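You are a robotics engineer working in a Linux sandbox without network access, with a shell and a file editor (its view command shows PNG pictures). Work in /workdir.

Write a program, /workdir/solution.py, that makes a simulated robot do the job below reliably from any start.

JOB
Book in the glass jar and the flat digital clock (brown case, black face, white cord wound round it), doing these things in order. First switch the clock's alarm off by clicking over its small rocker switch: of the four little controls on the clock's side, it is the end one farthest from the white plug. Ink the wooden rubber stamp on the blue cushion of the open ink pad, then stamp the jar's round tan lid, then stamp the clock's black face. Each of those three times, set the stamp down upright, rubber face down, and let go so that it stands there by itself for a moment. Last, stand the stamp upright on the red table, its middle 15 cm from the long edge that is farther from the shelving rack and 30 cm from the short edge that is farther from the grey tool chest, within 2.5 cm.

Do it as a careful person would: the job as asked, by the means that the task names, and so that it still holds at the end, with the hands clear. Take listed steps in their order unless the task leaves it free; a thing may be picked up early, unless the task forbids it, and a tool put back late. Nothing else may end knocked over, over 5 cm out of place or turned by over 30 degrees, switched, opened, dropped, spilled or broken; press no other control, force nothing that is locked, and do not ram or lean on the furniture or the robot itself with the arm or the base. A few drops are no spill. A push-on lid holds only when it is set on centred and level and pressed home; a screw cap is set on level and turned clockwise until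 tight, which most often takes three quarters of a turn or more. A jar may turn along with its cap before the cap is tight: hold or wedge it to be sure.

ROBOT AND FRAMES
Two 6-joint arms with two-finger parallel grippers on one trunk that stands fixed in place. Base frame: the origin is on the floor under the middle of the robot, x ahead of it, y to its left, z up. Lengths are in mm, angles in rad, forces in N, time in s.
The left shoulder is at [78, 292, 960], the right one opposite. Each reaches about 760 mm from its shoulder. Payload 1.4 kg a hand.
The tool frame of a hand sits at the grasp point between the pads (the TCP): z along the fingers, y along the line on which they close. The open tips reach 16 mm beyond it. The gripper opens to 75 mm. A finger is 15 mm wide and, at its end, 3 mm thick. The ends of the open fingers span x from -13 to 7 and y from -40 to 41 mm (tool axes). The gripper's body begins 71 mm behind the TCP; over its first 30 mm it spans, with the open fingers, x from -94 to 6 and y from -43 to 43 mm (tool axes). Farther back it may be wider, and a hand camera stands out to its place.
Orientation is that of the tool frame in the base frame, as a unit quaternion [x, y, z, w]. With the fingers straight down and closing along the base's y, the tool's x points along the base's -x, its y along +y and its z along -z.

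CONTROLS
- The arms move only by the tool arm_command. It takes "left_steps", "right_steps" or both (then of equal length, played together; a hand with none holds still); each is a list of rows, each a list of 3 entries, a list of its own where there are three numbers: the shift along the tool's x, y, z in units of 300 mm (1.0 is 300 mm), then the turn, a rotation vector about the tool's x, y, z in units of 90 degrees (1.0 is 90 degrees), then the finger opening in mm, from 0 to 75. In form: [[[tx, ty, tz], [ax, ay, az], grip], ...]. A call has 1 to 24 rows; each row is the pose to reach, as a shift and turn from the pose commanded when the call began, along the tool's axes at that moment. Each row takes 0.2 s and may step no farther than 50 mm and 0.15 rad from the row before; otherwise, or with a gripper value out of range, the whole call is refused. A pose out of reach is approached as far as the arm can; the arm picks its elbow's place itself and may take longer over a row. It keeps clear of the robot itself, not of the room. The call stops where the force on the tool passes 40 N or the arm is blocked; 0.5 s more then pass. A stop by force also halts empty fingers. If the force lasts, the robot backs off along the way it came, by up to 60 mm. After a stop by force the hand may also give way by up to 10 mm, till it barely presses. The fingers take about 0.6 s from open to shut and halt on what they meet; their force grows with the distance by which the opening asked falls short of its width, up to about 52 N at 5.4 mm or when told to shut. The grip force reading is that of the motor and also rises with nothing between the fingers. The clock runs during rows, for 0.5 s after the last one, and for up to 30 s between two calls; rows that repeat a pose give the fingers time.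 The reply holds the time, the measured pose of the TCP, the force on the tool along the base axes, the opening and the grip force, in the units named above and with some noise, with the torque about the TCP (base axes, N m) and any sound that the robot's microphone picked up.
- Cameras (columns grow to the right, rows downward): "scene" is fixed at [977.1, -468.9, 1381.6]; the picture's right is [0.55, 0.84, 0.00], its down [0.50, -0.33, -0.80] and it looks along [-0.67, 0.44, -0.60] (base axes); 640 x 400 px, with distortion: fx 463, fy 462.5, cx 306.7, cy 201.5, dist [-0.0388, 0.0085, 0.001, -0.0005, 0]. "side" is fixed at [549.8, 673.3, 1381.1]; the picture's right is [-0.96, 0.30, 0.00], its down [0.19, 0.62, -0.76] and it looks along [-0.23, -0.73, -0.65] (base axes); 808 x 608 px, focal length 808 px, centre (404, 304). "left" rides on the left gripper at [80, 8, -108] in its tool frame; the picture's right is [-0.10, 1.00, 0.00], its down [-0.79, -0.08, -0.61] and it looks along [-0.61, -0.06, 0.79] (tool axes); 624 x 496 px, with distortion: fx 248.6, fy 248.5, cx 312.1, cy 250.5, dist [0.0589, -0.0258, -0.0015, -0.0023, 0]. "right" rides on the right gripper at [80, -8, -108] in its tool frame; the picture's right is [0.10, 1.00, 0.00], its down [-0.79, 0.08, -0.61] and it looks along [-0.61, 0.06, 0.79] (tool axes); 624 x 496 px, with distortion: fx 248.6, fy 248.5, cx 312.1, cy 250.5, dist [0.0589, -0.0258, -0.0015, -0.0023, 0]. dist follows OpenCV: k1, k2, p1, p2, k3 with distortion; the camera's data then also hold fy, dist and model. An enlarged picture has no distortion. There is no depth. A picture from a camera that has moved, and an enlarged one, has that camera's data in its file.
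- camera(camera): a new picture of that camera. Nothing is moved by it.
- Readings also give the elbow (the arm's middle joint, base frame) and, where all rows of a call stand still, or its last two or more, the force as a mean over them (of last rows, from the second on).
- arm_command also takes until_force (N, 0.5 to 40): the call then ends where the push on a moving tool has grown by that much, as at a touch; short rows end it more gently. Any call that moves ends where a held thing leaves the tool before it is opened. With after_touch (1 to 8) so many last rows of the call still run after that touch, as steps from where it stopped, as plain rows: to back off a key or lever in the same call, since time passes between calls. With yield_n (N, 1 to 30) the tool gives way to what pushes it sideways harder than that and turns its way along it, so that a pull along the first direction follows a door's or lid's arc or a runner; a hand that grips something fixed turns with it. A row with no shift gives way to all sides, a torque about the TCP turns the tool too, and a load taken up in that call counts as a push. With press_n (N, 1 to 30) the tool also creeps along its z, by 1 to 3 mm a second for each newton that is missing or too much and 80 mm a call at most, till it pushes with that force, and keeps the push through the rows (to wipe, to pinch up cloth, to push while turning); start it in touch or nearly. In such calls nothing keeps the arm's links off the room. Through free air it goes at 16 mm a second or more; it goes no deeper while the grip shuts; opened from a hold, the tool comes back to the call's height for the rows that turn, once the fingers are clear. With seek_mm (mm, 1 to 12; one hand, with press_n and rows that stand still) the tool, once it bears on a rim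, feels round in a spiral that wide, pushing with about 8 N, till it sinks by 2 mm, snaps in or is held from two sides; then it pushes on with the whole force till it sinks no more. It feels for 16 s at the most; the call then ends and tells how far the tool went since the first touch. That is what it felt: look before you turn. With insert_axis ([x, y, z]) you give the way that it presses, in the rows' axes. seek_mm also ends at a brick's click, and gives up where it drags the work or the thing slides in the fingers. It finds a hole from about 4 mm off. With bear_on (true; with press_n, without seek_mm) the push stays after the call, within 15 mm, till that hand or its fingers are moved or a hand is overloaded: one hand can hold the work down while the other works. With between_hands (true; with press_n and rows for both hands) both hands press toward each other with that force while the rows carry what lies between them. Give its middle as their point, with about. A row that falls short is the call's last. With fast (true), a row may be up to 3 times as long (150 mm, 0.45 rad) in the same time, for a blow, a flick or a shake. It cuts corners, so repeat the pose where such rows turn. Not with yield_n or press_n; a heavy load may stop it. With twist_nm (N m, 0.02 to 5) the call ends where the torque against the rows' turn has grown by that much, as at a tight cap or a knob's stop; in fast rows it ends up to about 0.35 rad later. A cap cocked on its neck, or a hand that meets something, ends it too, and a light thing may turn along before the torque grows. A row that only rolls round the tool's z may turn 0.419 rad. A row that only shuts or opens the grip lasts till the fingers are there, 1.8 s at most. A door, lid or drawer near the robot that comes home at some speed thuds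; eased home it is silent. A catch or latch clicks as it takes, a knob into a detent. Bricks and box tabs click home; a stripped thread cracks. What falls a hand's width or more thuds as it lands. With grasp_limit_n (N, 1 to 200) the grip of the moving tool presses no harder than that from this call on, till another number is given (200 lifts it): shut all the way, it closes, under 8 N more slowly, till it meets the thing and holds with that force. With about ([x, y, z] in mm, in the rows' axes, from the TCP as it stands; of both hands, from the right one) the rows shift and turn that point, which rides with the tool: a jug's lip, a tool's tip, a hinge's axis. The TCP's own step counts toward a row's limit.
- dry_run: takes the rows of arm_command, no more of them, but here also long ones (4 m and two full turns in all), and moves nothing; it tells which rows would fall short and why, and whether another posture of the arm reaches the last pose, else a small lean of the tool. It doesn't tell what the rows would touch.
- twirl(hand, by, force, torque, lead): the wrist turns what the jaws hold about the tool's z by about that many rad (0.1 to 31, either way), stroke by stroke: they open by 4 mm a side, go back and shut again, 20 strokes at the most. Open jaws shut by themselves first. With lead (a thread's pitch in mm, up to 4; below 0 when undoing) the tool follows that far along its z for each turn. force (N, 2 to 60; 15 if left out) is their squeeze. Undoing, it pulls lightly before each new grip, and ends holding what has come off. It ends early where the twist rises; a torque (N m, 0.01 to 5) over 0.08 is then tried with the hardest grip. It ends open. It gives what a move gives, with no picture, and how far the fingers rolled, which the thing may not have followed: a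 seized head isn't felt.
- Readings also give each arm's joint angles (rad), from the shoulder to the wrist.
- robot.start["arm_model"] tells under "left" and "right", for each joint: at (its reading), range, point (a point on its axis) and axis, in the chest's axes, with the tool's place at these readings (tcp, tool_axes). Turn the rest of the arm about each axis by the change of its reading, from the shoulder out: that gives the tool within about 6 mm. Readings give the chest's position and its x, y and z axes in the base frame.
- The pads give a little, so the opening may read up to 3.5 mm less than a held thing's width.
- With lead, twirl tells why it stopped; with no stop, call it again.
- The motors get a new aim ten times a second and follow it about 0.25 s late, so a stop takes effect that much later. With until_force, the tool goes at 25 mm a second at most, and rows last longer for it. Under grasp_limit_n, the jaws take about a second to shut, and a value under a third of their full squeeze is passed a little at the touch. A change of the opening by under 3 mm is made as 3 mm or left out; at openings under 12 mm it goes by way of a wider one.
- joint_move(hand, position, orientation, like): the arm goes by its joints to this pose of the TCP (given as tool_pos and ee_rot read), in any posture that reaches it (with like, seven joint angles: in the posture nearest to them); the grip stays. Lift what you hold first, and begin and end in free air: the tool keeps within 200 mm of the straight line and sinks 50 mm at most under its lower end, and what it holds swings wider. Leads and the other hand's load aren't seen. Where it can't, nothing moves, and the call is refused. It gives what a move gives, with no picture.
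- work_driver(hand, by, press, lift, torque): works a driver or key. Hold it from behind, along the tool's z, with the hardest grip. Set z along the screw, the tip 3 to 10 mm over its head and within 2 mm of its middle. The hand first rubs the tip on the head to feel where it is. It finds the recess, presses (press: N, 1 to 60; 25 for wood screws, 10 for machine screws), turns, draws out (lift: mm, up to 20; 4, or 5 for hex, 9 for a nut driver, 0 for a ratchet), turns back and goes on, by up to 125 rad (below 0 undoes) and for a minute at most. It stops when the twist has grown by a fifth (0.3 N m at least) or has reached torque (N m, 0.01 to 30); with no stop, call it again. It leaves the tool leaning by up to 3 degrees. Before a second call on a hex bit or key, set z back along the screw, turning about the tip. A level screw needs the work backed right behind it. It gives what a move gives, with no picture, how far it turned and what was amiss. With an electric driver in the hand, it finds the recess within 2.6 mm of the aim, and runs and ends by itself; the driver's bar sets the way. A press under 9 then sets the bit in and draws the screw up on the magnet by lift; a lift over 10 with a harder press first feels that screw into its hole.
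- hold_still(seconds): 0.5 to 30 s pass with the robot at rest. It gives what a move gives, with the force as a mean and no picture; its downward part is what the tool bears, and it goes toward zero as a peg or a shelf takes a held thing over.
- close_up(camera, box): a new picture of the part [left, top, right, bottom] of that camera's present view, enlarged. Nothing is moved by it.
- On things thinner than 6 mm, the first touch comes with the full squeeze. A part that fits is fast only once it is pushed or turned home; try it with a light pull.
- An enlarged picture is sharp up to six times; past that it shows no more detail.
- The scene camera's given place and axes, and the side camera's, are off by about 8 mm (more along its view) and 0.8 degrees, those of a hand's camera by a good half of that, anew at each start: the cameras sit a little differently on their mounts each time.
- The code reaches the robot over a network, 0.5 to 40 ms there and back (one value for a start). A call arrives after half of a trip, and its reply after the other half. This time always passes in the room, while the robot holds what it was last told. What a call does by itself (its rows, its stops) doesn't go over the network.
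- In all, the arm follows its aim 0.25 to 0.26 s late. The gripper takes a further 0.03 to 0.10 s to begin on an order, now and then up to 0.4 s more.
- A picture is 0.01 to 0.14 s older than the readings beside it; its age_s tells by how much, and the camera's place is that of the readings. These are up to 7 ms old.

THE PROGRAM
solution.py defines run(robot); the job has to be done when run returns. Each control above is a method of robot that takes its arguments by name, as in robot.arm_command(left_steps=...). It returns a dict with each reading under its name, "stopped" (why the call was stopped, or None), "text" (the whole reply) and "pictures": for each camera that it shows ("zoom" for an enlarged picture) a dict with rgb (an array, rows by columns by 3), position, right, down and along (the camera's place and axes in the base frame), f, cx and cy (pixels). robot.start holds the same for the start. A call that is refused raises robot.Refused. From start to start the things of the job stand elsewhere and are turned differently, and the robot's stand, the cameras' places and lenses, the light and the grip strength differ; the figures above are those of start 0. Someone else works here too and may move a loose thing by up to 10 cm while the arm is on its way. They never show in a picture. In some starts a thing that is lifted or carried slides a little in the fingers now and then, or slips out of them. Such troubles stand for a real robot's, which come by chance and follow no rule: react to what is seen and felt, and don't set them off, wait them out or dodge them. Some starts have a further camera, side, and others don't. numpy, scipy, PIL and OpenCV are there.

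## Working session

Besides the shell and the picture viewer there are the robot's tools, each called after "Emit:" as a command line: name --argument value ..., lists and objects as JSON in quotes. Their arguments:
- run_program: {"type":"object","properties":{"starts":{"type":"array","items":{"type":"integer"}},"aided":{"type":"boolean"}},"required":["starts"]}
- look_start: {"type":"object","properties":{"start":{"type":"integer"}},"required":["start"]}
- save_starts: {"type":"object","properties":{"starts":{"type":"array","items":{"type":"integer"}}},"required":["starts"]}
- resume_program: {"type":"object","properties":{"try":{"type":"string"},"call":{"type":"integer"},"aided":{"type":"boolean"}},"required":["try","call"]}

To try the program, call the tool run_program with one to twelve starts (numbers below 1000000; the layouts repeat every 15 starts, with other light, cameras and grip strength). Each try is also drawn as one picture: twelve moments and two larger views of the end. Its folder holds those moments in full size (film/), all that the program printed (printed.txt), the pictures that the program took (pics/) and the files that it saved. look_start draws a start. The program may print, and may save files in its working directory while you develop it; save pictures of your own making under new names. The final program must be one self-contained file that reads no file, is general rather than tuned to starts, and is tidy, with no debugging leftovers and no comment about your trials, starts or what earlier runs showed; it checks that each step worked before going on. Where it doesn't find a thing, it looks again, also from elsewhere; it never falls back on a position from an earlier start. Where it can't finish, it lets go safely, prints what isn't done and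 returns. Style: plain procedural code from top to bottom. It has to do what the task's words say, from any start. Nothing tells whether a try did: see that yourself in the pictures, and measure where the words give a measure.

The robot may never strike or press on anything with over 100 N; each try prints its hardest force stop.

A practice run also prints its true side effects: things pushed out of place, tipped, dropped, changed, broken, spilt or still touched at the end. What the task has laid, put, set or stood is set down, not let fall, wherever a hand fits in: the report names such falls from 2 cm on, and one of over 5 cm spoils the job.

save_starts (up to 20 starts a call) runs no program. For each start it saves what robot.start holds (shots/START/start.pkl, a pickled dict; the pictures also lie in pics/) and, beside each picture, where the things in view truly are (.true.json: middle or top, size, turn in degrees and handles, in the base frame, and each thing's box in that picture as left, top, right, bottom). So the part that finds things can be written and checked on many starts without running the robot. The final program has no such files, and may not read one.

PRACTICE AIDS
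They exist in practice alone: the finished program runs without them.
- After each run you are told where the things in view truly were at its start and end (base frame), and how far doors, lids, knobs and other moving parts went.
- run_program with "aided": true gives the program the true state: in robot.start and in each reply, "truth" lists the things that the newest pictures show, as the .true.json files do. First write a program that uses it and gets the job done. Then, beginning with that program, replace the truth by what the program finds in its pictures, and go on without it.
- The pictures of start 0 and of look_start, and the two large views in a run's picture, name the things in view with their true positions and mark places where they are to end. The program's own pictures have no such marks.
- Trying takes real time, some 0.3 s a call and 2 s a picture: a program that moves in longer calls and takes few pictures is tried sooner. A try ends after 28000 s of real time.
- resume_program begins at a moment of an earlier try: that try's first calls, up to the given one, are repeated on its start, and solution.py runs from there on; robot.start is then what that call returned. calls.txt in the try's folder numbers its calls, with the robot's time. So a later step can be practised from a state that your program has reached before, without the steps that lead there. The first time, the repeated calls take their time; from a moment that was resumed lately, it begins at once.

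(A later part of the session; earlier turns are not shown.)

```bash
cd /workdir; python3 -m pyflakes solution.py 2>&1 | head; awk '{ if (length($0)>130) print FILENAME": "FNR": "length($0) }' solution.py; grep -n -i "DBG\|TEST\|trial\|start [0-9]" solution.py
```

```text
python3.13: No module named pyflakes
solution.py: 127: 133
solution.py: 206: 136
solution.py: 423: 138
solution.py: 930: 135
solution.py: 1077: 139
```

Emit:
run_program --starts '[100,101,102,103,104,105,106,107,108,109,110,111]'

```text
start 100: the program ran to its end; ended at 303 s after 188 calls; force stops 0; side effects: none; picture: runs/022_start100/film.png
truly, at the start (base frame, mm): alarm switch middle [434.0, -136.0, 786.0], turned to 12.0 degrees (shut -12.0, open 12.0); rubber stamp middle [460.0, 106.0, 799.0], turned -135.0 degrees; ink pad top [367.0, 69.0, 774.0], turned 131.0 degrees; lid middle [573.0, 134.0, 837.0], turned -135.0 degrees; digital clock middle [551.0, -196.0, 785.0], turned -135.0 degrees; red table top [1079.0, 351.0, 760.0], turned -135.0 degrees; ink pad middle [340.0, 45.0, 768.0], turned 131.0 degrees; frosted glass jar middle [573.0, 134.0, 797.0], turned -135.0 degrees; hour button middle [502.0, -70.0, 786.0], slid to -0.0 (shut 0.0, open 2.0); minute button middle [477.0, -94.0, 786.0], slid to -0.0 (shut 0.0, open 2.0); clock plug middle [509.0, -97.0, 814.0], turned -42.0 degrees; alarm set button middle [457.0, -113.0, 786.0], slid to -0.0 (shut 0.0, open 2.0); number 6 strip outlet middle [581.0, -29.0, 789.0], slid to -0.0 (shut 0.0, open 0.0); number 5 strip outlet middle [624.0, 29.0, 789.0], slid to -0.0 (shut 0.0, open 0.0); number 4 strip outlet middle [666.0, 86.0, 789.0], slid to -0.0 (shut 0.0, open 0.0); clock cord middle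 [527.0, -176.0, 792.0]
truly, at the end (base frame, mm): alarm switch middle [434.0, -135.0, 786.0], turned to -12.0 degrees (shut -12.0, open 12.0); rubber stamp middle [489.0, 220.0, 799.0], turned 81.0 degrees; ink pad top [367.0, 69.0, 774.0], turned 131.0 degrees; lid middle [573.0, 134.0, 837.0], turned -135.0 degrees; digital clock middle [551.0, -196.0, 785.0], turned -135.0 degrees; red table top [1079.0, 351.0, 760.0], turned -135.0 degrees; ink pad middle [340.0, 45.0, 768.0], turned 131.0 degrees; frosted glass jar middle [573.0, 134.0, 797.0], turned -135.0 degrees; hour button middle [502.0, -70.0, 786.0], slid to -0.0 (shut 0.0, open 2.0); minute button middle [477.0, -94.0, 786.0], slid to -0.0 (shut 0.0, open 2.0); clock plug middle [508.0, -97.0, 814.0], turned -42.0 degrees; alarm set button middle [457.0, -114.0, 786.0], slid to -0.0 (shut 0.0, open 2.0); number 6 strip outlet middle [581.0, -29.0, 789.0], slid to -0.0 (shut 0.0, open 0.0); number 5 strip outlet middle [624.0, 29.0, 789.0], slid to -0.0 (shut 0.0, open 0.0); number 4 strip outlet middle [666.0, 86.0, 789.0], slid to -0.0 (shut 0.0, open 0.0); clock cord middle [527.0, -176.0, 792.0]
truly, parts that move: alarm switch turns from -12 (shut) to 12 (open) degrees: 12 at the start, -12 to 12 on the way, -12 at the end; hour button slides from 0 (shut) to 2 (open) mm: -0 at the start, -0 to -0 on the way, -0 at the end; minute button slides from 0 (shut) to 2 (open) mm: -0 at the start, -0 to -0 on the way, -0 at the end; alarm set button slides from 0 (shut) to 2 (open) mm: -0 at the start, -0 to -0 on the way, -0 at the end; number 6 strip outlet slides from 0 (shut) to 0 (open) mm: -0 at the start, -0 to -0 on the way, -0 at the end; number 5 strip outlet slides from 0 (shut) to 0 (open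) mm: -0 at the start, -0 to -0 on the way, -0 at the end; number 4 strip outlet slides from 0 (shut) to 0 (open) mm: -0 at the start, -0 to -0 on the way, -0 at the end; number 3 strip outlet slides from 0 (shut) to 0 (open) mm: -0 at the start, -0 to -0 on the way, -0 at the end
Done.

start 101: the program ran to its end; ended at 295 s after 183 calls; force stops 0; side effects: none; picture: runs/022_start101/film.png
truly, at the start (base frame, mm): alarm switch middle [434.0, -65.0, 786.0], turned to 12.0 degrees (shut -12.0, open 12.0); rubber stamp middle [460.0, 177.0, 799.0], turned -135.0 degrees; ink pad top [295.0, 120.0, 774.0], turned -128.0 degrees; lid middle [573.0, 205.0, 837.0], turned -135.0 degrees; digital clock middle [551.0, -126.0, 785.0], turned -135.0 degrees; red table top [1079.0, 421.0, 760.0], turned -135.0 degrees; ink pad middle [324.0, 98.0, 768.0], turned -128.0 degrees; frosted glass jar middle [573.0, 205.0, 797.0], turned -135.0 degrees; hour button middle [502.0, 1.0, 786.0], slid to -0.0 (shut 0.0, open 2.0); minute button middle [477.0, -23.0, 786.0], slid to -0.0 (shut 0.0, open 2.0); clock plug middle [509.0, -27.0, 814.0], turned -42.0 degrees; alarm set button middle [457.0, -43.0, 786.0], slid to -0.0 (shut 0.0, open 2.0); number 6 strip outlet middle [581.0, 42.0, 789.0], slid to -0.0 (shut 0.0, open 0.0); number 5 strip outlet middle [624.0, 99.0, 789.0], slid to -0.0 (shut 0.0, open 0.0); number 4 strip outlet middle [666.0, 157.0, 789.0], slid to -0.0 (shut 0.0, open 0.0); power strip middle [649.0, 84.0, 779.0], turned -127.0 degrees
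truly, at the end (base frame, mm): alarm switch middle [434.0, -65.0, 786.0], turned to -12.0 degrees (shut -12.0, open 12.0); rubber stamp middle [489.0, 294.0, 799.0], turned -99.0 degrees; ink pad top [295.0, 120.0, 774.0], turned -128.0 degrees; lid middle [573.0, 205.0, 837.0], turned -135.0 degrees; digital clock middle [551.0, -126.0, 785.0], turned -135.0 degrees; red table top [1079.0, 421.0, 760.0], turned -135.0 degrees; ink pad middle [324.0, 98.0, 768.0], turned -128.0 degrees; frosted glass jar middle [573.0, 205.0, 797.0], turned -135.0 degrees; hour button middle [502.0, 1.0, 786.0], slid to -0.0 (shut 0.0, open 2.0); minute button middle [477.0, -23.0, 786.0], slid to -0.0 (shut 0.0, open 2.0); clock plug middle [509.0, -27.0, 814.0], turned -42.0 degrees; alarm set button middle [457.0, -43.0, 786.0], slid to -0.0 (shut 0.0, open 2.0); number 6 strip outlet middle [581.0, 42.0, 789.0], slid to -0.0 (shut 0.0, open 0.0); number 5 strip outlet middle [624.0, 99.0, 789.0], slid to -0.0 (shut 0.0, open 0.0); number 4 strip outlet middle [666.0, 157.0, 789.0], slid to -0.0 (shut 0.0, open 0.0); power strip middle [649.0, 84.0, 779.0], turned -127.0 degrees
truly, parts that move: alarm switch turns from -12 (shut) to 12 (open) degrees: 12 at the start, -12 to 12 on the way, -12 at the end; hour button slides from 0 (shut) to 2 (open) mm: -0 at the start, -0 to -0 on the way, -0 at the end; minute button slides from 0 (shut) to 2 (open) mm: -0 at the start, -0 to -0 on the way, -0 at the end; alarm set button slides from 0 (shut) to 2 (open) mm: -0 at the start, -0 to -0 on the way, -0 at the end; number 6 strip outlet slides from 0 (shut) to 0 (open) mm: -0 at the start, -0 to -0 on the way, -0 at the end; number 5 strip outlet slides from 0 (shut) to 0 (open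) mm: -0 at the start, -0 to -0 on the way, -0 at the end; number 4 strip outlet slides from 0 (shut) to 0 (open) mm: -0 at the start, -0 to -0 on the way, -0 at the end; number 3 strip outlet slides from 0 (shut) to 0 (open) mm: -0 at the start, -0 to -0 on the way, -0 at the end
Done.

start 102: the program ran to its end; ended at 302 s after 184 calls; force stops 0; side effects: none; picture: runs/022_start102/film.png
truly, at the start (base frame, mm): alarm switch middle [469.0, -100.0, 786.0], turned to 12.0 degrees (shut -12.0, open 12.0); rubber stamp middle [495.0, 141.0, 799.0], turned -135.0 degrees; ink pad top [373.0, 109.0, 774.0], turned -161.0 degrees; lid middle [608.0, 170.0, 837.0], turned -135.0 degrees; digital clock middle [586.0, -161.0, 785.0], turned -135.0 degrees; red table top [1115.0, 386.0, 760.0], turned -135.0 degrees; ink pad middle [385.0, 75.0, 768.0], turned -161.0 degrees; frosted glass jar middle [608.0, 170.0, 797.0], turned -135.0 degrees; minute button middle [513.0, -59.0, 786.0], slid to -0.0 (shut 0.0, open 2.0); alarm set button middle [493.0, -78.0, 786.0], slid to -0.0 (shut 0.0, open 2.0); hour button middle [537.0, -35.0, 786.0], slid to -0.0 (shut 0.0, open 2.0); clock plug middle [544.0, -62.0, 814.0], turned -42.0 degrees; number 6 strip outlet middle [616.0, 7.0, 789.0], slid to -0.0 (shut 0.0, open 0.0)
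truly, at the end (base frame, mm): alarm switch middle [470.0, -100.0, 786.0], turned to -12.0 degrees (shut -12.0, open 12.0); rubber stamp middle [522.0, 261.0, 799.0], turned -100.0 degrees; ink pad top [373.0, 109.0, 774.0], turned -161.0 degrees; lid middle [608.0, 170.0, 837.0], turned -135.0 degrees; digital clock middle [586.0, -161.0, 785.0], turned -135.0 degrees; red table top [1115.0, 386.0, 760.0], turned -135.0 degrees; ink pad middle [385.0, 75.0, 768.0], turned -161.0 degrees; frosted glass jar middle [608.0, 170.0, 797.0], turned -135.0 degrees; hour button middle [537.0, -35.0, 786.0], slid to -0.0 (shut 0.0, open 2.0); minute button middle [513.0, -59.0, 786.0], slid to -0.0 (shut 0.0, open 2.0); clock plug middle [544.0, -62.0, 814.0], turned -42.0 degrees; alarm set button middle [493.0, -78.0, 786.0], slid to -0.0 (shut 0.0, open 2.0); number 6 strip outlet middle [616.0, 7.0, 789.0], slid to -0.0 (shut 0.0, open 0.0); number 5 strip outlet middle [659.0, 64.0, 789.0], slid to -0.0 (shut 0.0, open 0.0); number 4 strip outlet middle [702.0, 121.0, 789.0], slid to -0.0 (shut 0.0, open 0.0); power strip middle [684.0, 49.0, 779.0], turned -127.0 degrees
truly, parts that move: alarm switch turns from -12 (shut) to 12 (open) degrees: 12 at the start, -12 to 12 on the way, -12 at the end; minute button slides from 0 (shut) to 2 (open) mm: -0 at the start, -0 to -0 on the way, -0 at the end; alarm set button slides from 0 (shut) to 2 (open) mm: -0 at the start, -0 to -0 on the way, -0 at the end; hour button slides from 0 (shut) to 2 (open) mm: -0 at the start, -0 to -0 on the way, -0 at the end; number 6 strip outlet slides from 0 (shut) to 0 (open) mm: -0 at the start, -0 to -0 on the way, -0 at the end; number 5 strip outlet slides from 0 (shut) to 0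 (open) mm: -0 at the start, -0 to -0 on the way, -0 at the end; number 3 strip outlet slides from 0 (shut) to 0 (open) mm: -0 at the start, -0 to -0 on the way, -0 at the end; number 4 strip outlet slides from 0 (shut) to 0 (open) mm: -0 at the start, -0 to -0 on the way, -0 at the end
Done.

start 103: the program ran to its end; ended at 368 s after 229 calls; force stops 0; side effects: none; picture: runs/022_start103/film.png
truly, at the start (base frame, mm): alarm switch middle [434.0, -136.0, 786.0], turned to 12.0 degrees (shut -12.0, open 12.0); rubber stamp middle [460.0, 106.0, 799.0], turned -135.0 degrees; ink pad top [328.0, 78.0, 774.0], turned -167.0 degrees; lid middle [573.0, 134.0, 837.0], turned -135.0 degrees; digital clock middle [551.0, -196.0, 785.0], turned -135.0 degrees; red table top [1079.0, 350.0, 760.0], turned -135.0 degrees; ink pad middle [337.0, 43.0, 768.0], turned -167.0 degrees; frosted glass jar middle [573.0, 134.0, 797.0], turned -135.0 degrees; minute button middle [477.0, -94.0, 786.0], slid to -0.0 (shut 0.0, open 2.0); clock plug middle [509.0, -97.0, 814.0], turned -42.0 degrees; alarm set button middle [457.0, -114.0, 786.0], slid to -0.0 (shut 0.0, open 2.0); number 6 strip outlet middle [581.0, -29.0, 789.0], slid to -0.0 (shut 0.0, open 0.0); number 5 strip outlet middle [624.0, 29.0, 789.0], slid to -0.0 (shut 0.0, open 0.0); clock cord middle [527.0, -176.0, 792.0]; number 4 strip outlet middle [666.0, 86.0, 789.0], slid to -0.0 (shut 0.0, open 0.0)
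truly, at the end (base frame, mm): alarm switch middle [434.0, -136.0, 786.0], turned to -12.0 degrees (shut -12.0, open 12.0); rubber stamp middle [494.0, 220.0, 799.0], turned -100.0 degrees; ink pad top [328.0, 78.0, 774.0], turned -167.0 degrees; lid middle [573.0, 134.0, 837.0], turned -135.0 degrees; digital clock middle [551.0, -196.0, 785.0], turned -135.0 degrees; red table top [1079.0, 350.0, 760.0], turned -135.0 degrees; ink pad middle [337.0, 43.0, 768.0], turned -167.0 degrees; frosted glass jar middle [573.0, 134.0, 797.0], turned -135.0 degrees; hour button middle [502.0, -70.0, 786.0], slid to -0.0 (shut 0.0, open 2.0); minute button middle [477.0, -94.0, 786.0], slid to -0.0 (shut 0.0, open 2.0); clock plug middle [509.0, -97.0, 814.0], turned -42.0 degrees; alarm set button middle [458.0, -114.0, 786.0], slid to -0.0 (shut 0.0, open 2.0); number 6 strip outlet middle [581.0, -29.0, 789.0], slid to -0.0 (shut 0.0, open 0.0); number 5 strip outlet middle [624.0, 29.0, 789.0], slid to -0.0 (shut 0.0, open 0.0); number 4 strip outlet middle [666.0, 86.0, 789.0], slid to -0.0 (shut 0.0, open 0.0); clock cord middle [527.0, -176.0, 792.0]
truly, parts that move: alarm switch turns from -12 (shut) to 12 (open) degrees: 12 at the start, -12 to 12 on the way, -12 at the end; minute button slides from 0 (shut) to 2 (open) mm: -0 at the start, -0 to -0 on the way, -0 at the end; alarm set button slides from 0 (shut) to 2 (open) mm: -0 at the start, -0 to -0 on the way, -0 at the end; number 6 strip outlet slides from 0 (shut) to 0 (open) mm: -0 at the start, -0 to -0 on the way, -0 at the end; number 5 strip outlet slides from 0 (shut) to 0 (open) mm: -0 at the start, -0 to -0 on the way, -0 at the end; number 4 strip outlet slides from 0 (shut) to 0 (open) mm: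 -0 at the start, -0 to -0 on the way, -0 at the end; number 3 strip outlet slides from 0 (shut) to 0 (open) mm: -0 at the start, -0 to -0 on the way, -0 at the end; hour button slides from 0 (shut) to 2 (open) mm: -0 at the start, -0 to -0 on the way, -0 at the end
Done.

start 104: the program ran to its end; ended at 325 s after 199 calls; force stops 0; side effects: none; picture: runs/022_start104/film.png
truly, at the start (base frame, mm): alarm switch middle [469.0, -100.0, 786.0], turned to 12.0 degrees (shut -12.0, open 12.0); rubber stamp middle [495.0, 142.0, 799.0], turned -135.0 degrees; ink pad top [443.0, 53.0, 774.0], turned 148.0 degrees; lid middle [608.0, 170.0, 837.0], turned -135.0 degrees; digital clock middle [586.0, -161.0, 785.0], turned -135.0 degrees; red table top [1115.0, 386.0, 760.0], turned -135.0 degrees; ink pad middle [424.0, 22.0, 768.0], turned 148.0 degrees; alarm set button middle [493.0, -78.0, 786.0], slid to -0.0 (shut 0.0, open 2.0); clock plug middle [544.0, -62.0, 814.0], turned -42.0 degrees; frosted glass jar middle [608.0, 170.0, 797.0], turned -135.0 degrees; number 6 strip outlet middle [616.0, 7.0, 789.0], slid to -0.0 (shut 0.0, open 0.0); number 5 strip outlet middle [659.0, 64.0, 789.0], slid to -0.0 (shut 0.0, open 0.0); clock cord middle [562.0, -140.0, 792.0]
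truly, at the end (base frame, mm): alarm switch middle [470.0, -100.0, 786.0], turned to -12.0 degrees (shut -12.0, open 12.0); rubber stamp middle [526.0, 252.0, 799.0], turned 80.0 degrees; ink pad top [443.0, 53.0, 774.0], turned 148.0 degrees; lid middle [608.0, 170.0, 837.0], turned -135.0 degrees; digital clock middle [586.0, -161.0, 785.0], turned -135.0 degrees; red table top [1115.0, 386.0, 760.0], turned -135.0 degrees; ink pad middle [424.0, 22.0, 768.0], turned 148.0 degrees; frosted glass jar middle [608.0, 170.0, 797.0], turned -135.0 degrees; hour button middle [537.0, -35.0, 786.0], slid to -0.0 (shut 0.0, open 2.0); minute button middle [513.0, -58.0, 786.0], slid to -0.0 (shut 0.0, open 2.0); clock plug middle [544.0, -62.0, 814.0], turned -42.0 degrees; alarm set button middle [493.0, -78.0, 786.0], slid to -0.0 (shut 0.0, open 2.0); number 6 strip outlet middle [616.0, 7.0, 789.0], slid to -0.0 (shut 0.0, open 0.0); number 5 strip outlet middle [659.0, 64.0, 789.0], slid to -0.0 (shut 0.0, open 0.0); number 4 strip outlet middle [702.0, 121.0, 789.0], slid to -0.0 (shut 0.0, open 0.0); power strip middle [684.0, 49.0, 779.0], turned -127.0 degrees
truly, parts that move: alarm switch turns from -12 (shut) to 12 (open) degrees: 12 at the start, -12 to 12 on the way, -12 at the end; alarm set button slides from 0 (shut) to 2 (open) mm: -0 at the start, -0 to -0 on the way, -0 at the end; number 6 strip outlet slides from 0 (shut) to 0 (open) mm: -0 at the start, -0 to -0 on the way, -0 at the end; number 5 strip outlet slides from 0 (shut) to 0 (open) mm: -0 at the start, -0 to -0 on the way, -0 at the end; number 3 strip outlet slides from 0 (shut) to 0 (open) mm: -0 at the start, -0 to -0 on the way, -0 at the end; number 4 strip outlet slides from 0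 (shut) to 0 (open) mm: -0 at the start, -0 to -0 on the way, -0 at the end; hour button slides from 0 (shut) to 2 (open) mm: -0 at the start, -0 to -0 on the way, -0 at the end; minute button slides from 0 (shut) to 2 (open) mm: -0 at the start, -0 to -0 on the way, -0 at the end
Done.

start 105: the program ran to its end; ended at 303 s after 189 calls; force stops 0; side effects: none; picture: runs/022_start105/film.png
truly, at the start (base frame, mm): alarm switch middle [469.0, -100.0, 786.0], turned to 12.0 degrees (shut -12.0, open 12.0); rubber stamp middle [495.0, 141.0, 799.0], turned -135.0 degrees; ink pad top [367.0, 229.0, 774.0], turned -164.0 degrees; lid middle [608.0, 170.0, 837.0], turned -135.0 degrees; digital clock middle [586.0, -161.0, 785.0], turned -135.0 degrees; red table top [1115.0, 386.0, 760.0], turned -135.0 degrees; ink pad middle [378.0, 194.0, 768.0], turned -164.0 degrees; frosted glass jar middle [608.0, 170.0, 797.0], turned -135.0 degrees; hour button middle [537.0, -35.0, 786.0], slid to -0.0 (shut 0.0, open 2.0); minute button middle [513.0, -59.0, 786.0], slid to -0.0 (shut 0.0, open 2.0); clock plug middle [544.0, -62.0, 814.0], turned -42.0 degrees; alarm set button middle [493.0, -78.0, 786.0], slid to -0.0 (shut 0.0, open 2.0); number 6 strip outlet middle [616.0, 7.0, 789.0], slid to -0.0 (shut 0.0, open 0.0); number 5 strip outlet middle [659.0, 64.0, 789.0], slid to -0.0 (shut 0.0, open 0.0)
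truly, at the end (base frame, mm): alarm switch middle [470.0, -100.0, 786.0], turned to -12.0 degrees (shut -12.0, open 12.0); rubber stamp middle [526.0, 253.0, 799.0], turned -99.0 degrees; ink pad top [367.0, 229.0, 774.0], turned -164.0 degrees; lid middle [608.0, 170.0, 837.0], turned -135.0 degrees; digital clock middle [586.0, -161.0, 785.0], turned -135.0 degrees; red table top [1115.0, 386.0, 760.0], turned -135.0 degrees; ink pad middle [378.0, 194.0, 768.0], turned -164.0 degrees; frosted glass jar middle [608.0, 170.0, 797.0], turned -135.0 degrees; hour button middle [537.0, -35.0, 786.0], slid to -0.0 (shut 0.0, open 2.0); minute button middle [513.0, -59.0, 786.0], slid to -0.0 (shut 0.0, open 2.0); clock plug middle [544.0, -62.0, 814.0], turned -42.0 degrees; alarm set button middle [493.0, -78.0, 786.0], slid to -0.0 (shut 0.0, open 2.0); number 6 strip outlet middle [616.0, 7.0, 789.0], slid to -0.0 (shut 0.0, open 0.0); number 5 strip outlet middle [659.0, 64.0, 789.0], slid to -0.0 (shut 0.0, open 0.0); number 4 strip outlet middle [702.0, 121.0, 789.0], slid to -0.0 (shut 0.0, open 0.0); power strip middle [684.0, 49.0, 779.0], turned -127.0 degrees
truly, parts that move: alarm switch turns from -12 (shut) to 12 (open) degrees: 12 at the start, -12 to 12 on the way, -12 at the end; hour button slides from 0 (shut) to 2 (open) mm: -0 at the start, -0 to -0 on the way, -0 at the end; minute button slides from 0 (shut) to 2 (open) mm: -0 at the start, -0 to -0 on the way, -0 at the end; alarm set button slides from 0 (shut) to 2 (open) mm: -0 at the start, -0 to -0 on the way, -0 at the end; number 6 strip outlet slides from 0 (shut) to 0 (open) mm: -0 at the start, -0 to -0 on the way, -0 at the end; number 5 strip outlet slides from 0 (shut) to 0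 (open) mm: -0 at the start, -0 to -0 on the way, -0 at the end; number 3 strip outlet slides from 0 (shut) to 0 (open) mm: -0 at the start, -0 to -0 on the way, -0 at the end; number 4 strip outlet slides from 0 (shut) to 0 (open) mm: -0 at the start, -0 to -0 on the way, -0 at the end
Done.

start 106: the program ran to its end; ended at 304 s after 189 calls; force stops 0; side effects: none; picture: runs/022_start106/film.png
truly, at the start (base frame, mm): alarm switch middle [469.0, -100.0, 786.0], turned to 12.0 degrees (shut -12.0, open 12.0); rubber stamp middle [495.0, 142.0, 799.0], turned -135.0 degrees; ink pad top [457.0, 20.0, 774.0], turned 70.0 degrees; lid middle [608.0, 170.0, 837.0], turned -135.0 degrees; digital clock middle [586.0, -161.0, 785.0], turned -135.0 degrees; red table top [1115.0, 386.0, 760.0], turned -135.0 degrees; ink pad middle [423.0, 33.0, 768.0], turned 70.0 degrees; minute button middle [513.0, -58.0, 786.0], slid to -0.0 (shut 0.0, open 2.0); alarm set button middle [493.0, -78.0, 786.0], slid to -0.0 (shut 0.0, open 2.0); hour button middle [537.0, -34.0, 786.0], slid to -0.0 (shut 0.0, open 2.0); clock plug middle [544.0, -62.0, 814.0], turned -42.0 degrees; frosted glass jar middle [608.0, 170.0, 797.0], turned -135.0 degrees; number 6 strip outlet middle [616.0, 7.0, 789.0], slid to -0.0 (shut 0.0, open 0.0); number 5 strip outlet middle [659.0, 64.0, 789.0], slid to -0.0 (shut 0.0, open 0.0); clock cord middle [562.0, -140.0, 792.0]
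truly, at the end (base frame, mm): alarm switch middle [470.0, -100.0, 786.0], turned to -12.0 degrees (shut -12.0, open 12.0); rubber stamp middle [523.0, 260.0, 799.0], turned -100.0 degrees; ink pad top [457.0, 20.0, 774.0], turned 70.0 degrees; lid middle [608.0, 170.0, 837.0], turned -135.0 degrees; digital clock middle [586.0, -161.0, 785.0], turned -135.0 degrees; red table top [1115.0, 386.0, 760.0], turned -135.0 degrees; ink pad middle [423.0, 33.0, 768.0], turned 70.0 degrees; frosted glass jar middle [608.0, 170.0, 797.0], turned -135.0 degrees; hour button middle [537.0, -35.0, 786.0], slid to -0.0 (shut 0.0, open 2.0); minute button middle [513.0, -59.0, 786.0], slid to -0.0 (shut 0.0, open 2.0); clock plug middle [544.0, -62.0, 814.0], turned -42.0 degrees; alarm set button middle [493.0, -78.0, 786.0], slid to -0.0 (shut 0.0, open 2.0); number 6 strip outlet middle [616.0, 7.0, 789.0], slid to -0.0 (shut 0.0, open 0.0); number 5 strip outlet middle [659.0, 64.0, 789.0], slid to -0.0 (shut 0.0, open 0.0); number 4 strip outlet middle [702.0, 121.0, 789.0], slid to -0.0 (shut 0.0, open 0.0); power strip middle [684.0, 49.0, 779.0], turned -127.0 degrees
truly, parts that move: alarm switch turns from -12 (shut) to 12 (open) degrees: 12 at the start, -12 to 12 on the way, -12 at the end; minute button slides from 0 (shut) to 2 (open) mm: -0 at the start, -0 to -0 on the way, -0 at the end; alarm set button slides from 0 (shut) to 2 (open) mm: -0 at the start, -0 to -0 on the way, -0 at the end; hour button slides from 0 (shut) to 2 (open) mm: -0 at the start, -0 to -0 on the way, -0 at the end; number 6 strip outlet slides from 0 (shut) to 0 (open) mm: -0 at the start, -0 to -0 on the way, -0 at the end; number 5 strip outlet slides from 0 (shut) to 0 (open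) mm: -0 at the start, -0 to -0 on the way, -0 at the end; number 3 strip outlet slides from 0 (shut) to 0 (open) mm: -0 at the start, -0 to -0 on the way, -0 at the end; number 4 strip outlet slides from 0 (shut) to 0 (open) mm: -0 at the start, -0 to -0 on the way, -0 at the end
Done.

start 107: the program ran to its end; ended at 314 s after 190 calls; force stops 0; side effects: none; picture: runs/022_start107/film.png
truly, at the start (base frame, mm): alarm switch middle [469.0, -100.0, 786.0], turned to 12.0 degrees (shut -12.0, open 12.0); rubber stamp middle [495.0, 141.0, 799.0], turned -135.0 degrees; ink pad top [340.0, 162.0, 774.0], turned -40.0 degrees; lid middle [608.0, 170.0, 837.0], turned -135.0 degrees; digital clock middle [586.0, -161.0, 785.0], turned -135.0 degrees; red table top [1115.0, 386.0, 760.0], turned -135.0 degrees; ink pad middle [363.0, 189.0, 768.0], turned -40.0 degrees; frosted glass jar middle [608.0, 170.0, 797.0], turned -135.0 degrees; minute button middle [513.0, -59.0, 786.0], slid to -0.0 (shut 0.0, open 2.0); hour button middle [537.0, -35.0, 786.0], slid to -0.0 (shut 0.0, open 2.0); alarm set button middle [493.0, -78.0, 786.0], slid to -0.0 (shut 0.0, open 2.0); clock plug middle [544.0, -62.0, 814.0], turned -42.0 degrees; number 6 strip outlet middle [616.0, 7.0, 789.0], slid to -0.0 (shut 0.0, open 0.0); number 5 strip outlet middle [659.0, 64.0, 789.0], slid to -0.0 (shut 0.0, open 0.0)
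truly, at the end (base frame, mm): alarm switch middle [470.0, -100.0, 786.0], turned to -12.0 degrees (shut -12.0, open 12.0); rubber stamp middle [520.0, 254.0, 799.0], turned 80.0 degrees; ink pad top [340.0, 162.0, 774.0], turned -40.0 degrees; lid middle [608.0, 170.0, 837.0], turned -135.0 degrees; digital clock middle [586.0, -161.0, 785.0], turned -135.0 degrees; red table top [1115.0, 386.0, 760.0], turned -135.0 degrees; ink pad middle [363.0, 189.0, 768.0], turned -40.0 degrees; frosted glass jar middle [608.0, 170.0, 797.0], turned -135.0 degrees; hour button middle [537.0, -35.0, 786.0], slid to -0.0 (shut 0.0, open 2.0); minute button middle [513.0, -59.0, 786.0], slid to -0.0 (shut 0.0, open 2.0); clock plug middle [544.0, -62.0, 814.0], turned -42.0 degrees; alarm set button middle [493.0, -78.0, 786.0], slid to -0.0 (shut 0.0, open 2.0); number 6 strip outlet middle [616.0, 7.0, 789.0], slid to -0.0 (shut 0.0, open 0.0); number 5 strip outlet middle [659.0, 64.0, 789.0], slid to -0.0 (shut 0.0, open 0.0); number 4 strip outlet middle [702.0, 121.0, 789.0], slid to -0.0 (shut 0.0, open 0.0); power strip middle [684.0, 49.0, 779.0], turned -127.0 degrees
truly, parts that move: alarm switch turns from -12 (shut) to 12 (open) degrees: 12 at the start, -12 to 12 on the way, -12 at the end; minute button slides from 0 (shut) to 2 (open) mm: -0 at the start, -0 to -0 on the way, -0 at the end; hour button slides from 0 (shut) to 2 (open) mm: -0 at the start, -0 to -0 on the way, -0 at the end; alarm set button slides from 0 (shut) to 2 (open) mm: -0 at the start, -0 to -0 on the way, -0 at the end; number 6 strip outlet slides from 0 (shut) to 0 (open) mm: -0 at the start, -0 to -0 on the way, -0 at the end; number 5 strip outlet slides from 0 (shut) to 0 (open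) mm: -0 at the start, -0 to -0 on the way, -0 at the end; number 3 strip outlet slides from 0 (shut) to 0 (open) mm: -0 at the start, -0 to -0 on the way, -0 at the end; number 4 strip outlet slides from 0 (shut) to 0 (open) mm: -0 at the start, -0 to -0 on the way, -0 at the end
Done.

start 108: the program ran to its end; ended at 349 s after 217 calls; force stops 0; side effects: none; picture: runs/022_start108/film.png
truly, at the start (base frame, mm): alarm switch middle [505.0, -136.0, 786.0], turned to 12.0 degrees (shut -12.0, open 12.0); rubber stamp middle [530.0, 106.0, 799.0], turned -135.0 degrees; ink pad top [425.0, 18.0, 774.0], turned -138.0 degrees; lid middle [643.0, 134.0, 837.0], turned -135.0 degrees; digital clock middle [621.0, -196.0, 785.0], turned -135.0 degrees; red table top [1150.0, 351.0, 760.0], turned -135.0 degrees; ink pad middle [449.0, -9.0, 768.0], turned -138.0 degrees; alarm set button middle [528.0, -113.0, 786.0], slid to -0.0 (shut 0.0, open 2.0); minute button middle [548.0, -94.0, 786.0], slid to -0.0 (shut 0.0, open 2.0); frosted glass jar middle [643.0, 134.0, 797.0], turned -135.0 degrees; hour button middle [572.0, -70.0, 786.0], slid to -0.0 (shut 0.0, open 2.0); clock plug middle [579.0, -97.0, 814.0], turned -42.0 degrees
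truly, at the end (base frame, mm): alarm switch middle [505.0, -135.0, 786.0], turned to -12.0 degrees (shut -12.0, open 12.0); rubber stamp middle [560.0, 227.0, 799.0], turned 175.0 degrees; ink pad top [425.0, 18.0, 774.0], turned -138.0 degrees; lid middle [643.0, 134.0, 837.0], turned -135.0 degrees; digital clock middle [622.0, -196.0, 785.0], turned -135.0 degrees; red table top [1150.0, 351.0, 760.0], turned -135.0 degrees; ink pad middle [449.0, -9.0, 768.0], turned -138.0 degrees; frosted glass jar middle [643.0, 134.0, 797.0], turned -135.0 degrees; hour button middle [572.0, -70.0, 786.0], slid to -0.0 (shut 0.0, open 2.0); minute button middle [548.0, -94.0, 786.0], slid to -0.0 (shut 0.0, open 2.0); clock plug middle [579.0, -97.0, 814.0], turned -42.0 degrees; alarm set button middle [528.0, -114.0, 786.0], slid to -0.0 (shut 0.0, open 2.0); number 6 strip outlet middle [652.0, -29.0, 789.0], slid to -0.0 (shut 0.0, open 0.0); number 5 strip outlet middle [694.0, 29.0, 789.0], slid to -0.0 (shut 0.0, open 0.0); number 4 strip outlet middle [737.0, 86.0, 789.0], slid to -0.0 (shut 0.0, open 0.0); power strip middle [719.0, 14.0, 779.0], turned -127.0 degrees
truly, parts that move: alarm switch turns from -12 (shut) to 12 (open) degrees: 12 at the start, -12 to 12 on the way, -12 at the end; alarm set button slides from 0 (shut) to 2 (open) mm: -0 at the start, -0 to -0 on the way, -0 at the end; minute button slides from 0 (shut) to 2 (open) mm: -0 at the start, -0 to -0 on the way, -0 at the end; hour button slides from 0 (shut) to 2 (open) mm: -0 at the start, -0 to -0 on the way, -0 at the end; number 6 strip outlet slides from 0 (shut) to 0 (open) mm: -0 at the start, -0 to -0 on the way, -0 at the end; number 5 strip outlet slides from 0 (shut) to 0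 (open) mm: -0 at the start, -0 to -0 on the way, -0 at the end; number 3 strip outlet slides from 0 (shut) to 0 (open) mm: -0 at the start, -0 to -0 on the way, -0 at the end; number 4 strip outlet slides from 0 (shut) to 0 (open) mm: -0 at the start, -0 to -0 on the way, -0 at the end
Done.

start 109: the program ran to its end; ended at 308 s after 192 calls; force stops 0; side effects: none; picture: runs/022_start109/film.png
truly, at the start (base frame, mm): alarm switch middle [434.0, -65.0, 786.0], turned to 12.0 degrees (shut -12.0, open 12.0); rubber stamp middle [460.0, 177.0, 799.0], turned -135.0 degrees; ink pad top [338.0, 154.0, 774.0], turned 45.0 degrees; lid middle [573.0, 205.0, 837.0], turned -135.0 degrees; digital clock middle [551.0, -126.0, 785.0], turned -135.0 degrees; red table top [1079.0, 421.0, 760.0], turned -135.0 degrees; ink pad middle [312.0, 179.0, 768.0], turned 45.0 degrees; minute button middle [477.0, -23.0, 786.0], slid to -0.0 (shut 0.0, open 2.0); hour button middle [502.0, 1.0, 786.0], slid to -0.0 (shut 0.0, open 2.0); alarm set button middle [457.0, -43.0, 786.0], slid to -0.0 (shut 0.0, open 2.0); clock plug middle [509.0, -26.0, 814.0], turned -42.0 degrees; frosted glass jar middle [573.0, 205.0, 797.0], turned -135.0 degrees; number 6 strip outlet middle [581.0, 42.0, 789.0], slid to -0.0 (shut 0.0, open 0.0); number 5 strip outlet middle [624.0, 99.0, 789.0], slid to -0.0 (shut 0.0, open 0.0); clock cord middle [527.0, -105.0, 792.0]; power strip middle [649.0, 85.0, 779.0], turned -127.0 degrees
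truly, at the end (base frame, mm): alarm switch middle [435.0, -65.0, 786.0], turned to -12.0 degrees (shut -12.0, open 12.0); rubber stamp middle [487.0, 286.0, 799.0], turned -99.0 degrees; ink pad top [338.0, 153.0, 774.0], turned 45.0 degrees; lid middle [573.0, 205.0, 837.0], turned -135.0 degrees; digital clock middle [551.0, -126.0, 785.0], turned -135.0 degrees; red table top [1079.0, 421.0, 760.0], turned -135.0 degrees; ink pad middle [312.0, 179.0, 768.0], turned 45.0 degrees; frosted glass jar middle [573.0, 205.0, 797.0], turned -135.0 degrees; hour button middle [502.0, 1.0, 786.0], slid to -0.0 (shut 0.0, open 2.0); minute button middle [478.0, -23.0, 786.0], slid to -0.0 (shut 0.0, open 2.0); clock plug middle [509.0, -27.0, 814.0], turned -42.0 degrees; alarm set button middle [458.0, -43.0, 786.0], slid to -0.0 (shut 0.0, open 2.0); number 6 strip outlet middle [581.0, 42.0, 789.0], slid to -0.0 (shut 0.0, open 0.0); number 5 strip outlet middle [624.0, 99.0, 789.0], slid to -0.0 (shut 0.0, open 0.0); number 4 strip outlet middle [666.0, 157.0, 789.0], slid to -0.0 (shut 0.0, open 0.0); power strip middle [649.0, 85.0, 779.0], turned -127.0 degrees
truly, parts that move: alarm switch turns from -12 (shut) to 12 (open) degrees: 12 at the start, -12 to 12 on the way, -12 at the end; minute button slides from 0 (shut) to 2 (open) mm: -0 at the start, -0 to -0 on the way, -0 at the end; hour button slides from 0 (shut) to 2 (open) mm: -0 at the start, -0 to -0 on the way, -0 at the end; alarm set button slides from 0 (shut) to 2 (open) mm: -0 at the start, -0 to -0 on the way, -0 at the end; number 6 strip outlet slides from 0 (shut) to 0 (open) mm: -0 at the start, -0 to -0 on the way, -0 at the end; number 5 strip outlet slides from 0 (shut) to 0 (open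) mm: -0 at the start, -0 to -0 on the way, -0 at the end; number 3 strip outlet slides from 0 (shut) to 0 (open) mm: -0 at the start, -0 to -0 on the way, -0 at the end; number 4 strip outlet slides from 0 (shut) to 0 (open) mm: -0 at the start, -0 to -0 on the way, -0 at the end
Done.

start 110: the program ran to its end; ended at 495 s after 269 calls; force stops 0; side effects: none; picture: runs/022_start110/film.png
truly, at the start (base frame, mm): alarm switch middle [505.0, -65.0, 786.0], turned to 12.0 degrees (shut -12.0, open 12.0); rubber stamp middle [530.0, 177.0, 799.0], turned -135.0 degrees; ink pad top [411.0, 63.0, 774.0], turned -15.0 degrees; lid middle [643.0, 205.0, 837.0], turned -135.0 degrees; digital clock middle [621.0, -126.0, 785.0], turned -135.0 degrees; red table top [1150.0, 421.0, 760.0], turned -135.0 degrees; ink pad middle [420.0, 97.0, 768.0], turned -15.0 degrees; hour button middle [572.0, 1.0, 786.0], slid to -0.0 (shut 0.0, open 2.0); clock plug middle [579.0, -26.0, 814.0], turned -42.0 degrees; frosted glass jar middle [643.0, 205.0, 797.0], turned -135.0 degrees; number 6 strip outlet middle [652.0, 42.0, 789.0], slid to -0.0 (shut 0.0, open 0.0)
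truly, at the end (base frame, mm): alarm switch middle [505.0, -65.0, 786.0], turned to 12.0 degrees (shut -12.0, open 12.0); rubber stamp middle [530.0, 177.0, 799.0], turned -135.0 degrees; ink pad top [411.0, 63.0, 774.0], turned -15.0 degrees; lid middle [643.0, 205.0, 837.0], turned -135.0 degrees; digital clock middle [622.0, -126.0, 785.0], turned -135.0 degrees; red table top [1150.0, 421.0, 760.0], turned -135.0 degrees; clock plug middle [579.0, -27.0, 814.0], turned -42.0 degrees; alarm set button middle [528.0, -43.0, 786.0], slid to -0.0 (shut 0.0, open 2.0); minute button middle [548.0, -23.0, 786.0], slid to -0.0 (shut 0.0, open 2.0); hour button middle [572.0, 1.0, 786.0], slid to -0.0 (shut 0.0, open 2.0); clock cord middle [597.0, -105.0, 792.0]; ink pad middle [420.0, 97.0, 768.0], turned -15.0 degrees; number 6 strip outlet middle [652.0, 42.0, 789.0], slid to -0.0 (shut 0.0, open 0.0); number 3 strip outlet middle [698.0, 8.0, 789.0], slid to -0.0 (shut 0.0, open 0.0); flash rate dial middle [719.0, -113.0, 838.0], turned to 0.0 degrees (shut 0.0, open 270.0); number 5 strip outlet middle [694.0, 100.0, 789.0], slid to -0.0 (shut 0.0, open 0.0)
truly, parts that move: alarm switch turns from -12 (shut) to 12 (open) degrees: 12 at the start, 12 to 12 on the way, 12 at the end; hour button slides from 0 (shut) to 2 (open) mm: -0 at the start, -0 to -0 on the way, -0 at the end; number 6 strip outlet slides from 0 (shut) to 0 (open) mm: -0 at the start, -0 to -0 on the way, -0 at the end; number 5 strip outlet slides from 0 (shut) to 0 (open) mm: -0 at the start, -0 to -0 on the way, -0 at the end; number 3 strip outlet slides from 0 (shut) to 0 (open) mm: -0 at the start, -0 to -0 on the way, -0 at the end; number 2 strip outlet slides from 0 (shut) to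 0 (open) mm: -0 at the start, -0 to -0 on the way, -0 at the end; minute button slides from 0 (shut) to 2 (open) mm: -0 at the start, -0 to -0 on the way, -0 at the end; alarm set button slides from 0 (shut) to 2 (open) mm: -0 at the start, -0 to -0 on the way, -0 at the end
Stopped: the rocker does not click over. Not done: switch the alarm off; ink the stamp; stamp the jar's lid; stamp the clock's face; stand the stamp on the table.

start 111: the program ran to its end; ended at 321 s after 193 calls; force stops 0; side effects: none; picture: runs/022_start111/film.png
truly, at the start (base frame, mm): alarm switch middle [469.0, -100.0, 786.0], turned to 12.0 degrees (shut -12.0, open 12.0); rubber stamp middle [495.0, 142.0, 799.0], turned -135.0 degrees; ink pad top [344.0, 60.0, 774.0], turned -45.0 degrees; lid middle [608.0, 170.0, 837.0], turned -135.0 degrees; digital clock middle [586.0, -161.0, 785.0], turned -135.0 degrees; red table top [1115.0, 386.0, 760.0], turned -135.0 degrees; ink pad middle [370.0, 85.0, 768.0], turned -45.0 degrees; frosted glass jar middle [608.0, 170.0, 797.0], turned -135.0 degrees; minute button middle [513.0, -58.0, 786.0], slid to -0.0 (shut 0.0, open 2.0); alarm set button middle [493.0, -78.0, 786.0], slid to -0.0 (shut 0.0, open 2.0); hour button middle [537.0, -34.0, 786.0], slid to -0.0 (shut 0.0, open 2.0); clock plug middle [544.0, -62.0, 814.0], turned -42.0 degrees; number 6 strip outlet middle [616.0, 7.0, 789.0], slid to -0.0 (shut 0.0, open 0.0)
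truly, at the end (base frame, mm): alarm switch middle [470.0, -100.0, 786.0], turned to -12.0 degrees (shut -12.0, open 12.0); rubber stamp middle [523.0, 261.0, 799.0], turned -99.0 degrees; ink pad top [344.0, 60.0, 774.0], turned -45.0 degrees; lid middle [608.0, 170.0, 837.0], turned -135.0 degrees; digital clock middle [586.0, -161.0, 785.0], turned -135.0 degrees; red table top [1115.0, 386.0, 760.0], turned -135.0 degrees; ink pad middle [370.0, 85.0, 768.0], turned -45.0 degrees; frosted glass jar middle [608.0, 170.0, 797.0], turned -135.0 degrees; hour button middle [537.0, -35.0, 786.0], slid to -0.0 (shut 0.0, open 2.0); minute button middle [513.0, -58.0, 786.0], slid to -0.0 (shut 0.0, open 2.0); clock plug middle [544.0, -62.0, 814.0], turned -42.0 degrees; alarm set button middle [493.0, -78.0, 786.0], slid to -0.0 (shut 0.0, open 2.0); number 6 strip outlet middle [616.0, 7.0, 789.0], slid to -0.0 (shut 0.0, open 0.0); number 5 strip outlet middle [659.0, 64.0, 789.0], slid to -0.0 (shut 0.0, open 0.0); number 4 strip outlet middle [702.0, 121.0, 789.0], slid to -0.0 (shut 0.0, open 0.0); power strip middle [684.0, 49.0, 779.0], turned -127.0 degrees
truly, parts that move: alarm switch turns from -12 (shut) to 12 (open) degrees: 12 at the start, -12 to 12 on the way, -12 at the end; minute button slides from 0 (shut) to 2 (open) mm: -0 at the start, -0 to -0 on the way, -0 at the end; alarm set button slides from 0 (shut) to 2 (open) mm: -0 at the start, -0 to -0 on the way, -0 at the end; hour button slides from 0 (shut) to 2 (open) mm: -0 at the start, -0 to -0 on the way, -0 at the end; number 6 strip outlet slides from 0 (shut) to 0 (open) mm: -0 at the start, -0 to -0 on the way, -0 at the end; number 5 strip outlet slides from 0 (shut) to 0 (open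) mm: -0 at the start, -0 to -0 on the way, -0 at the end; number 3 strip outlet slides from 0 (shut) to 0 (open) mm: -0 at the start, -0 to -0 on the way, -0 at the end; number 4 strip outlet slides from 0 (shut) to 0 (open) mm: -0 at the start, -0 to -0 on the way, -0 at the end
Done.
```

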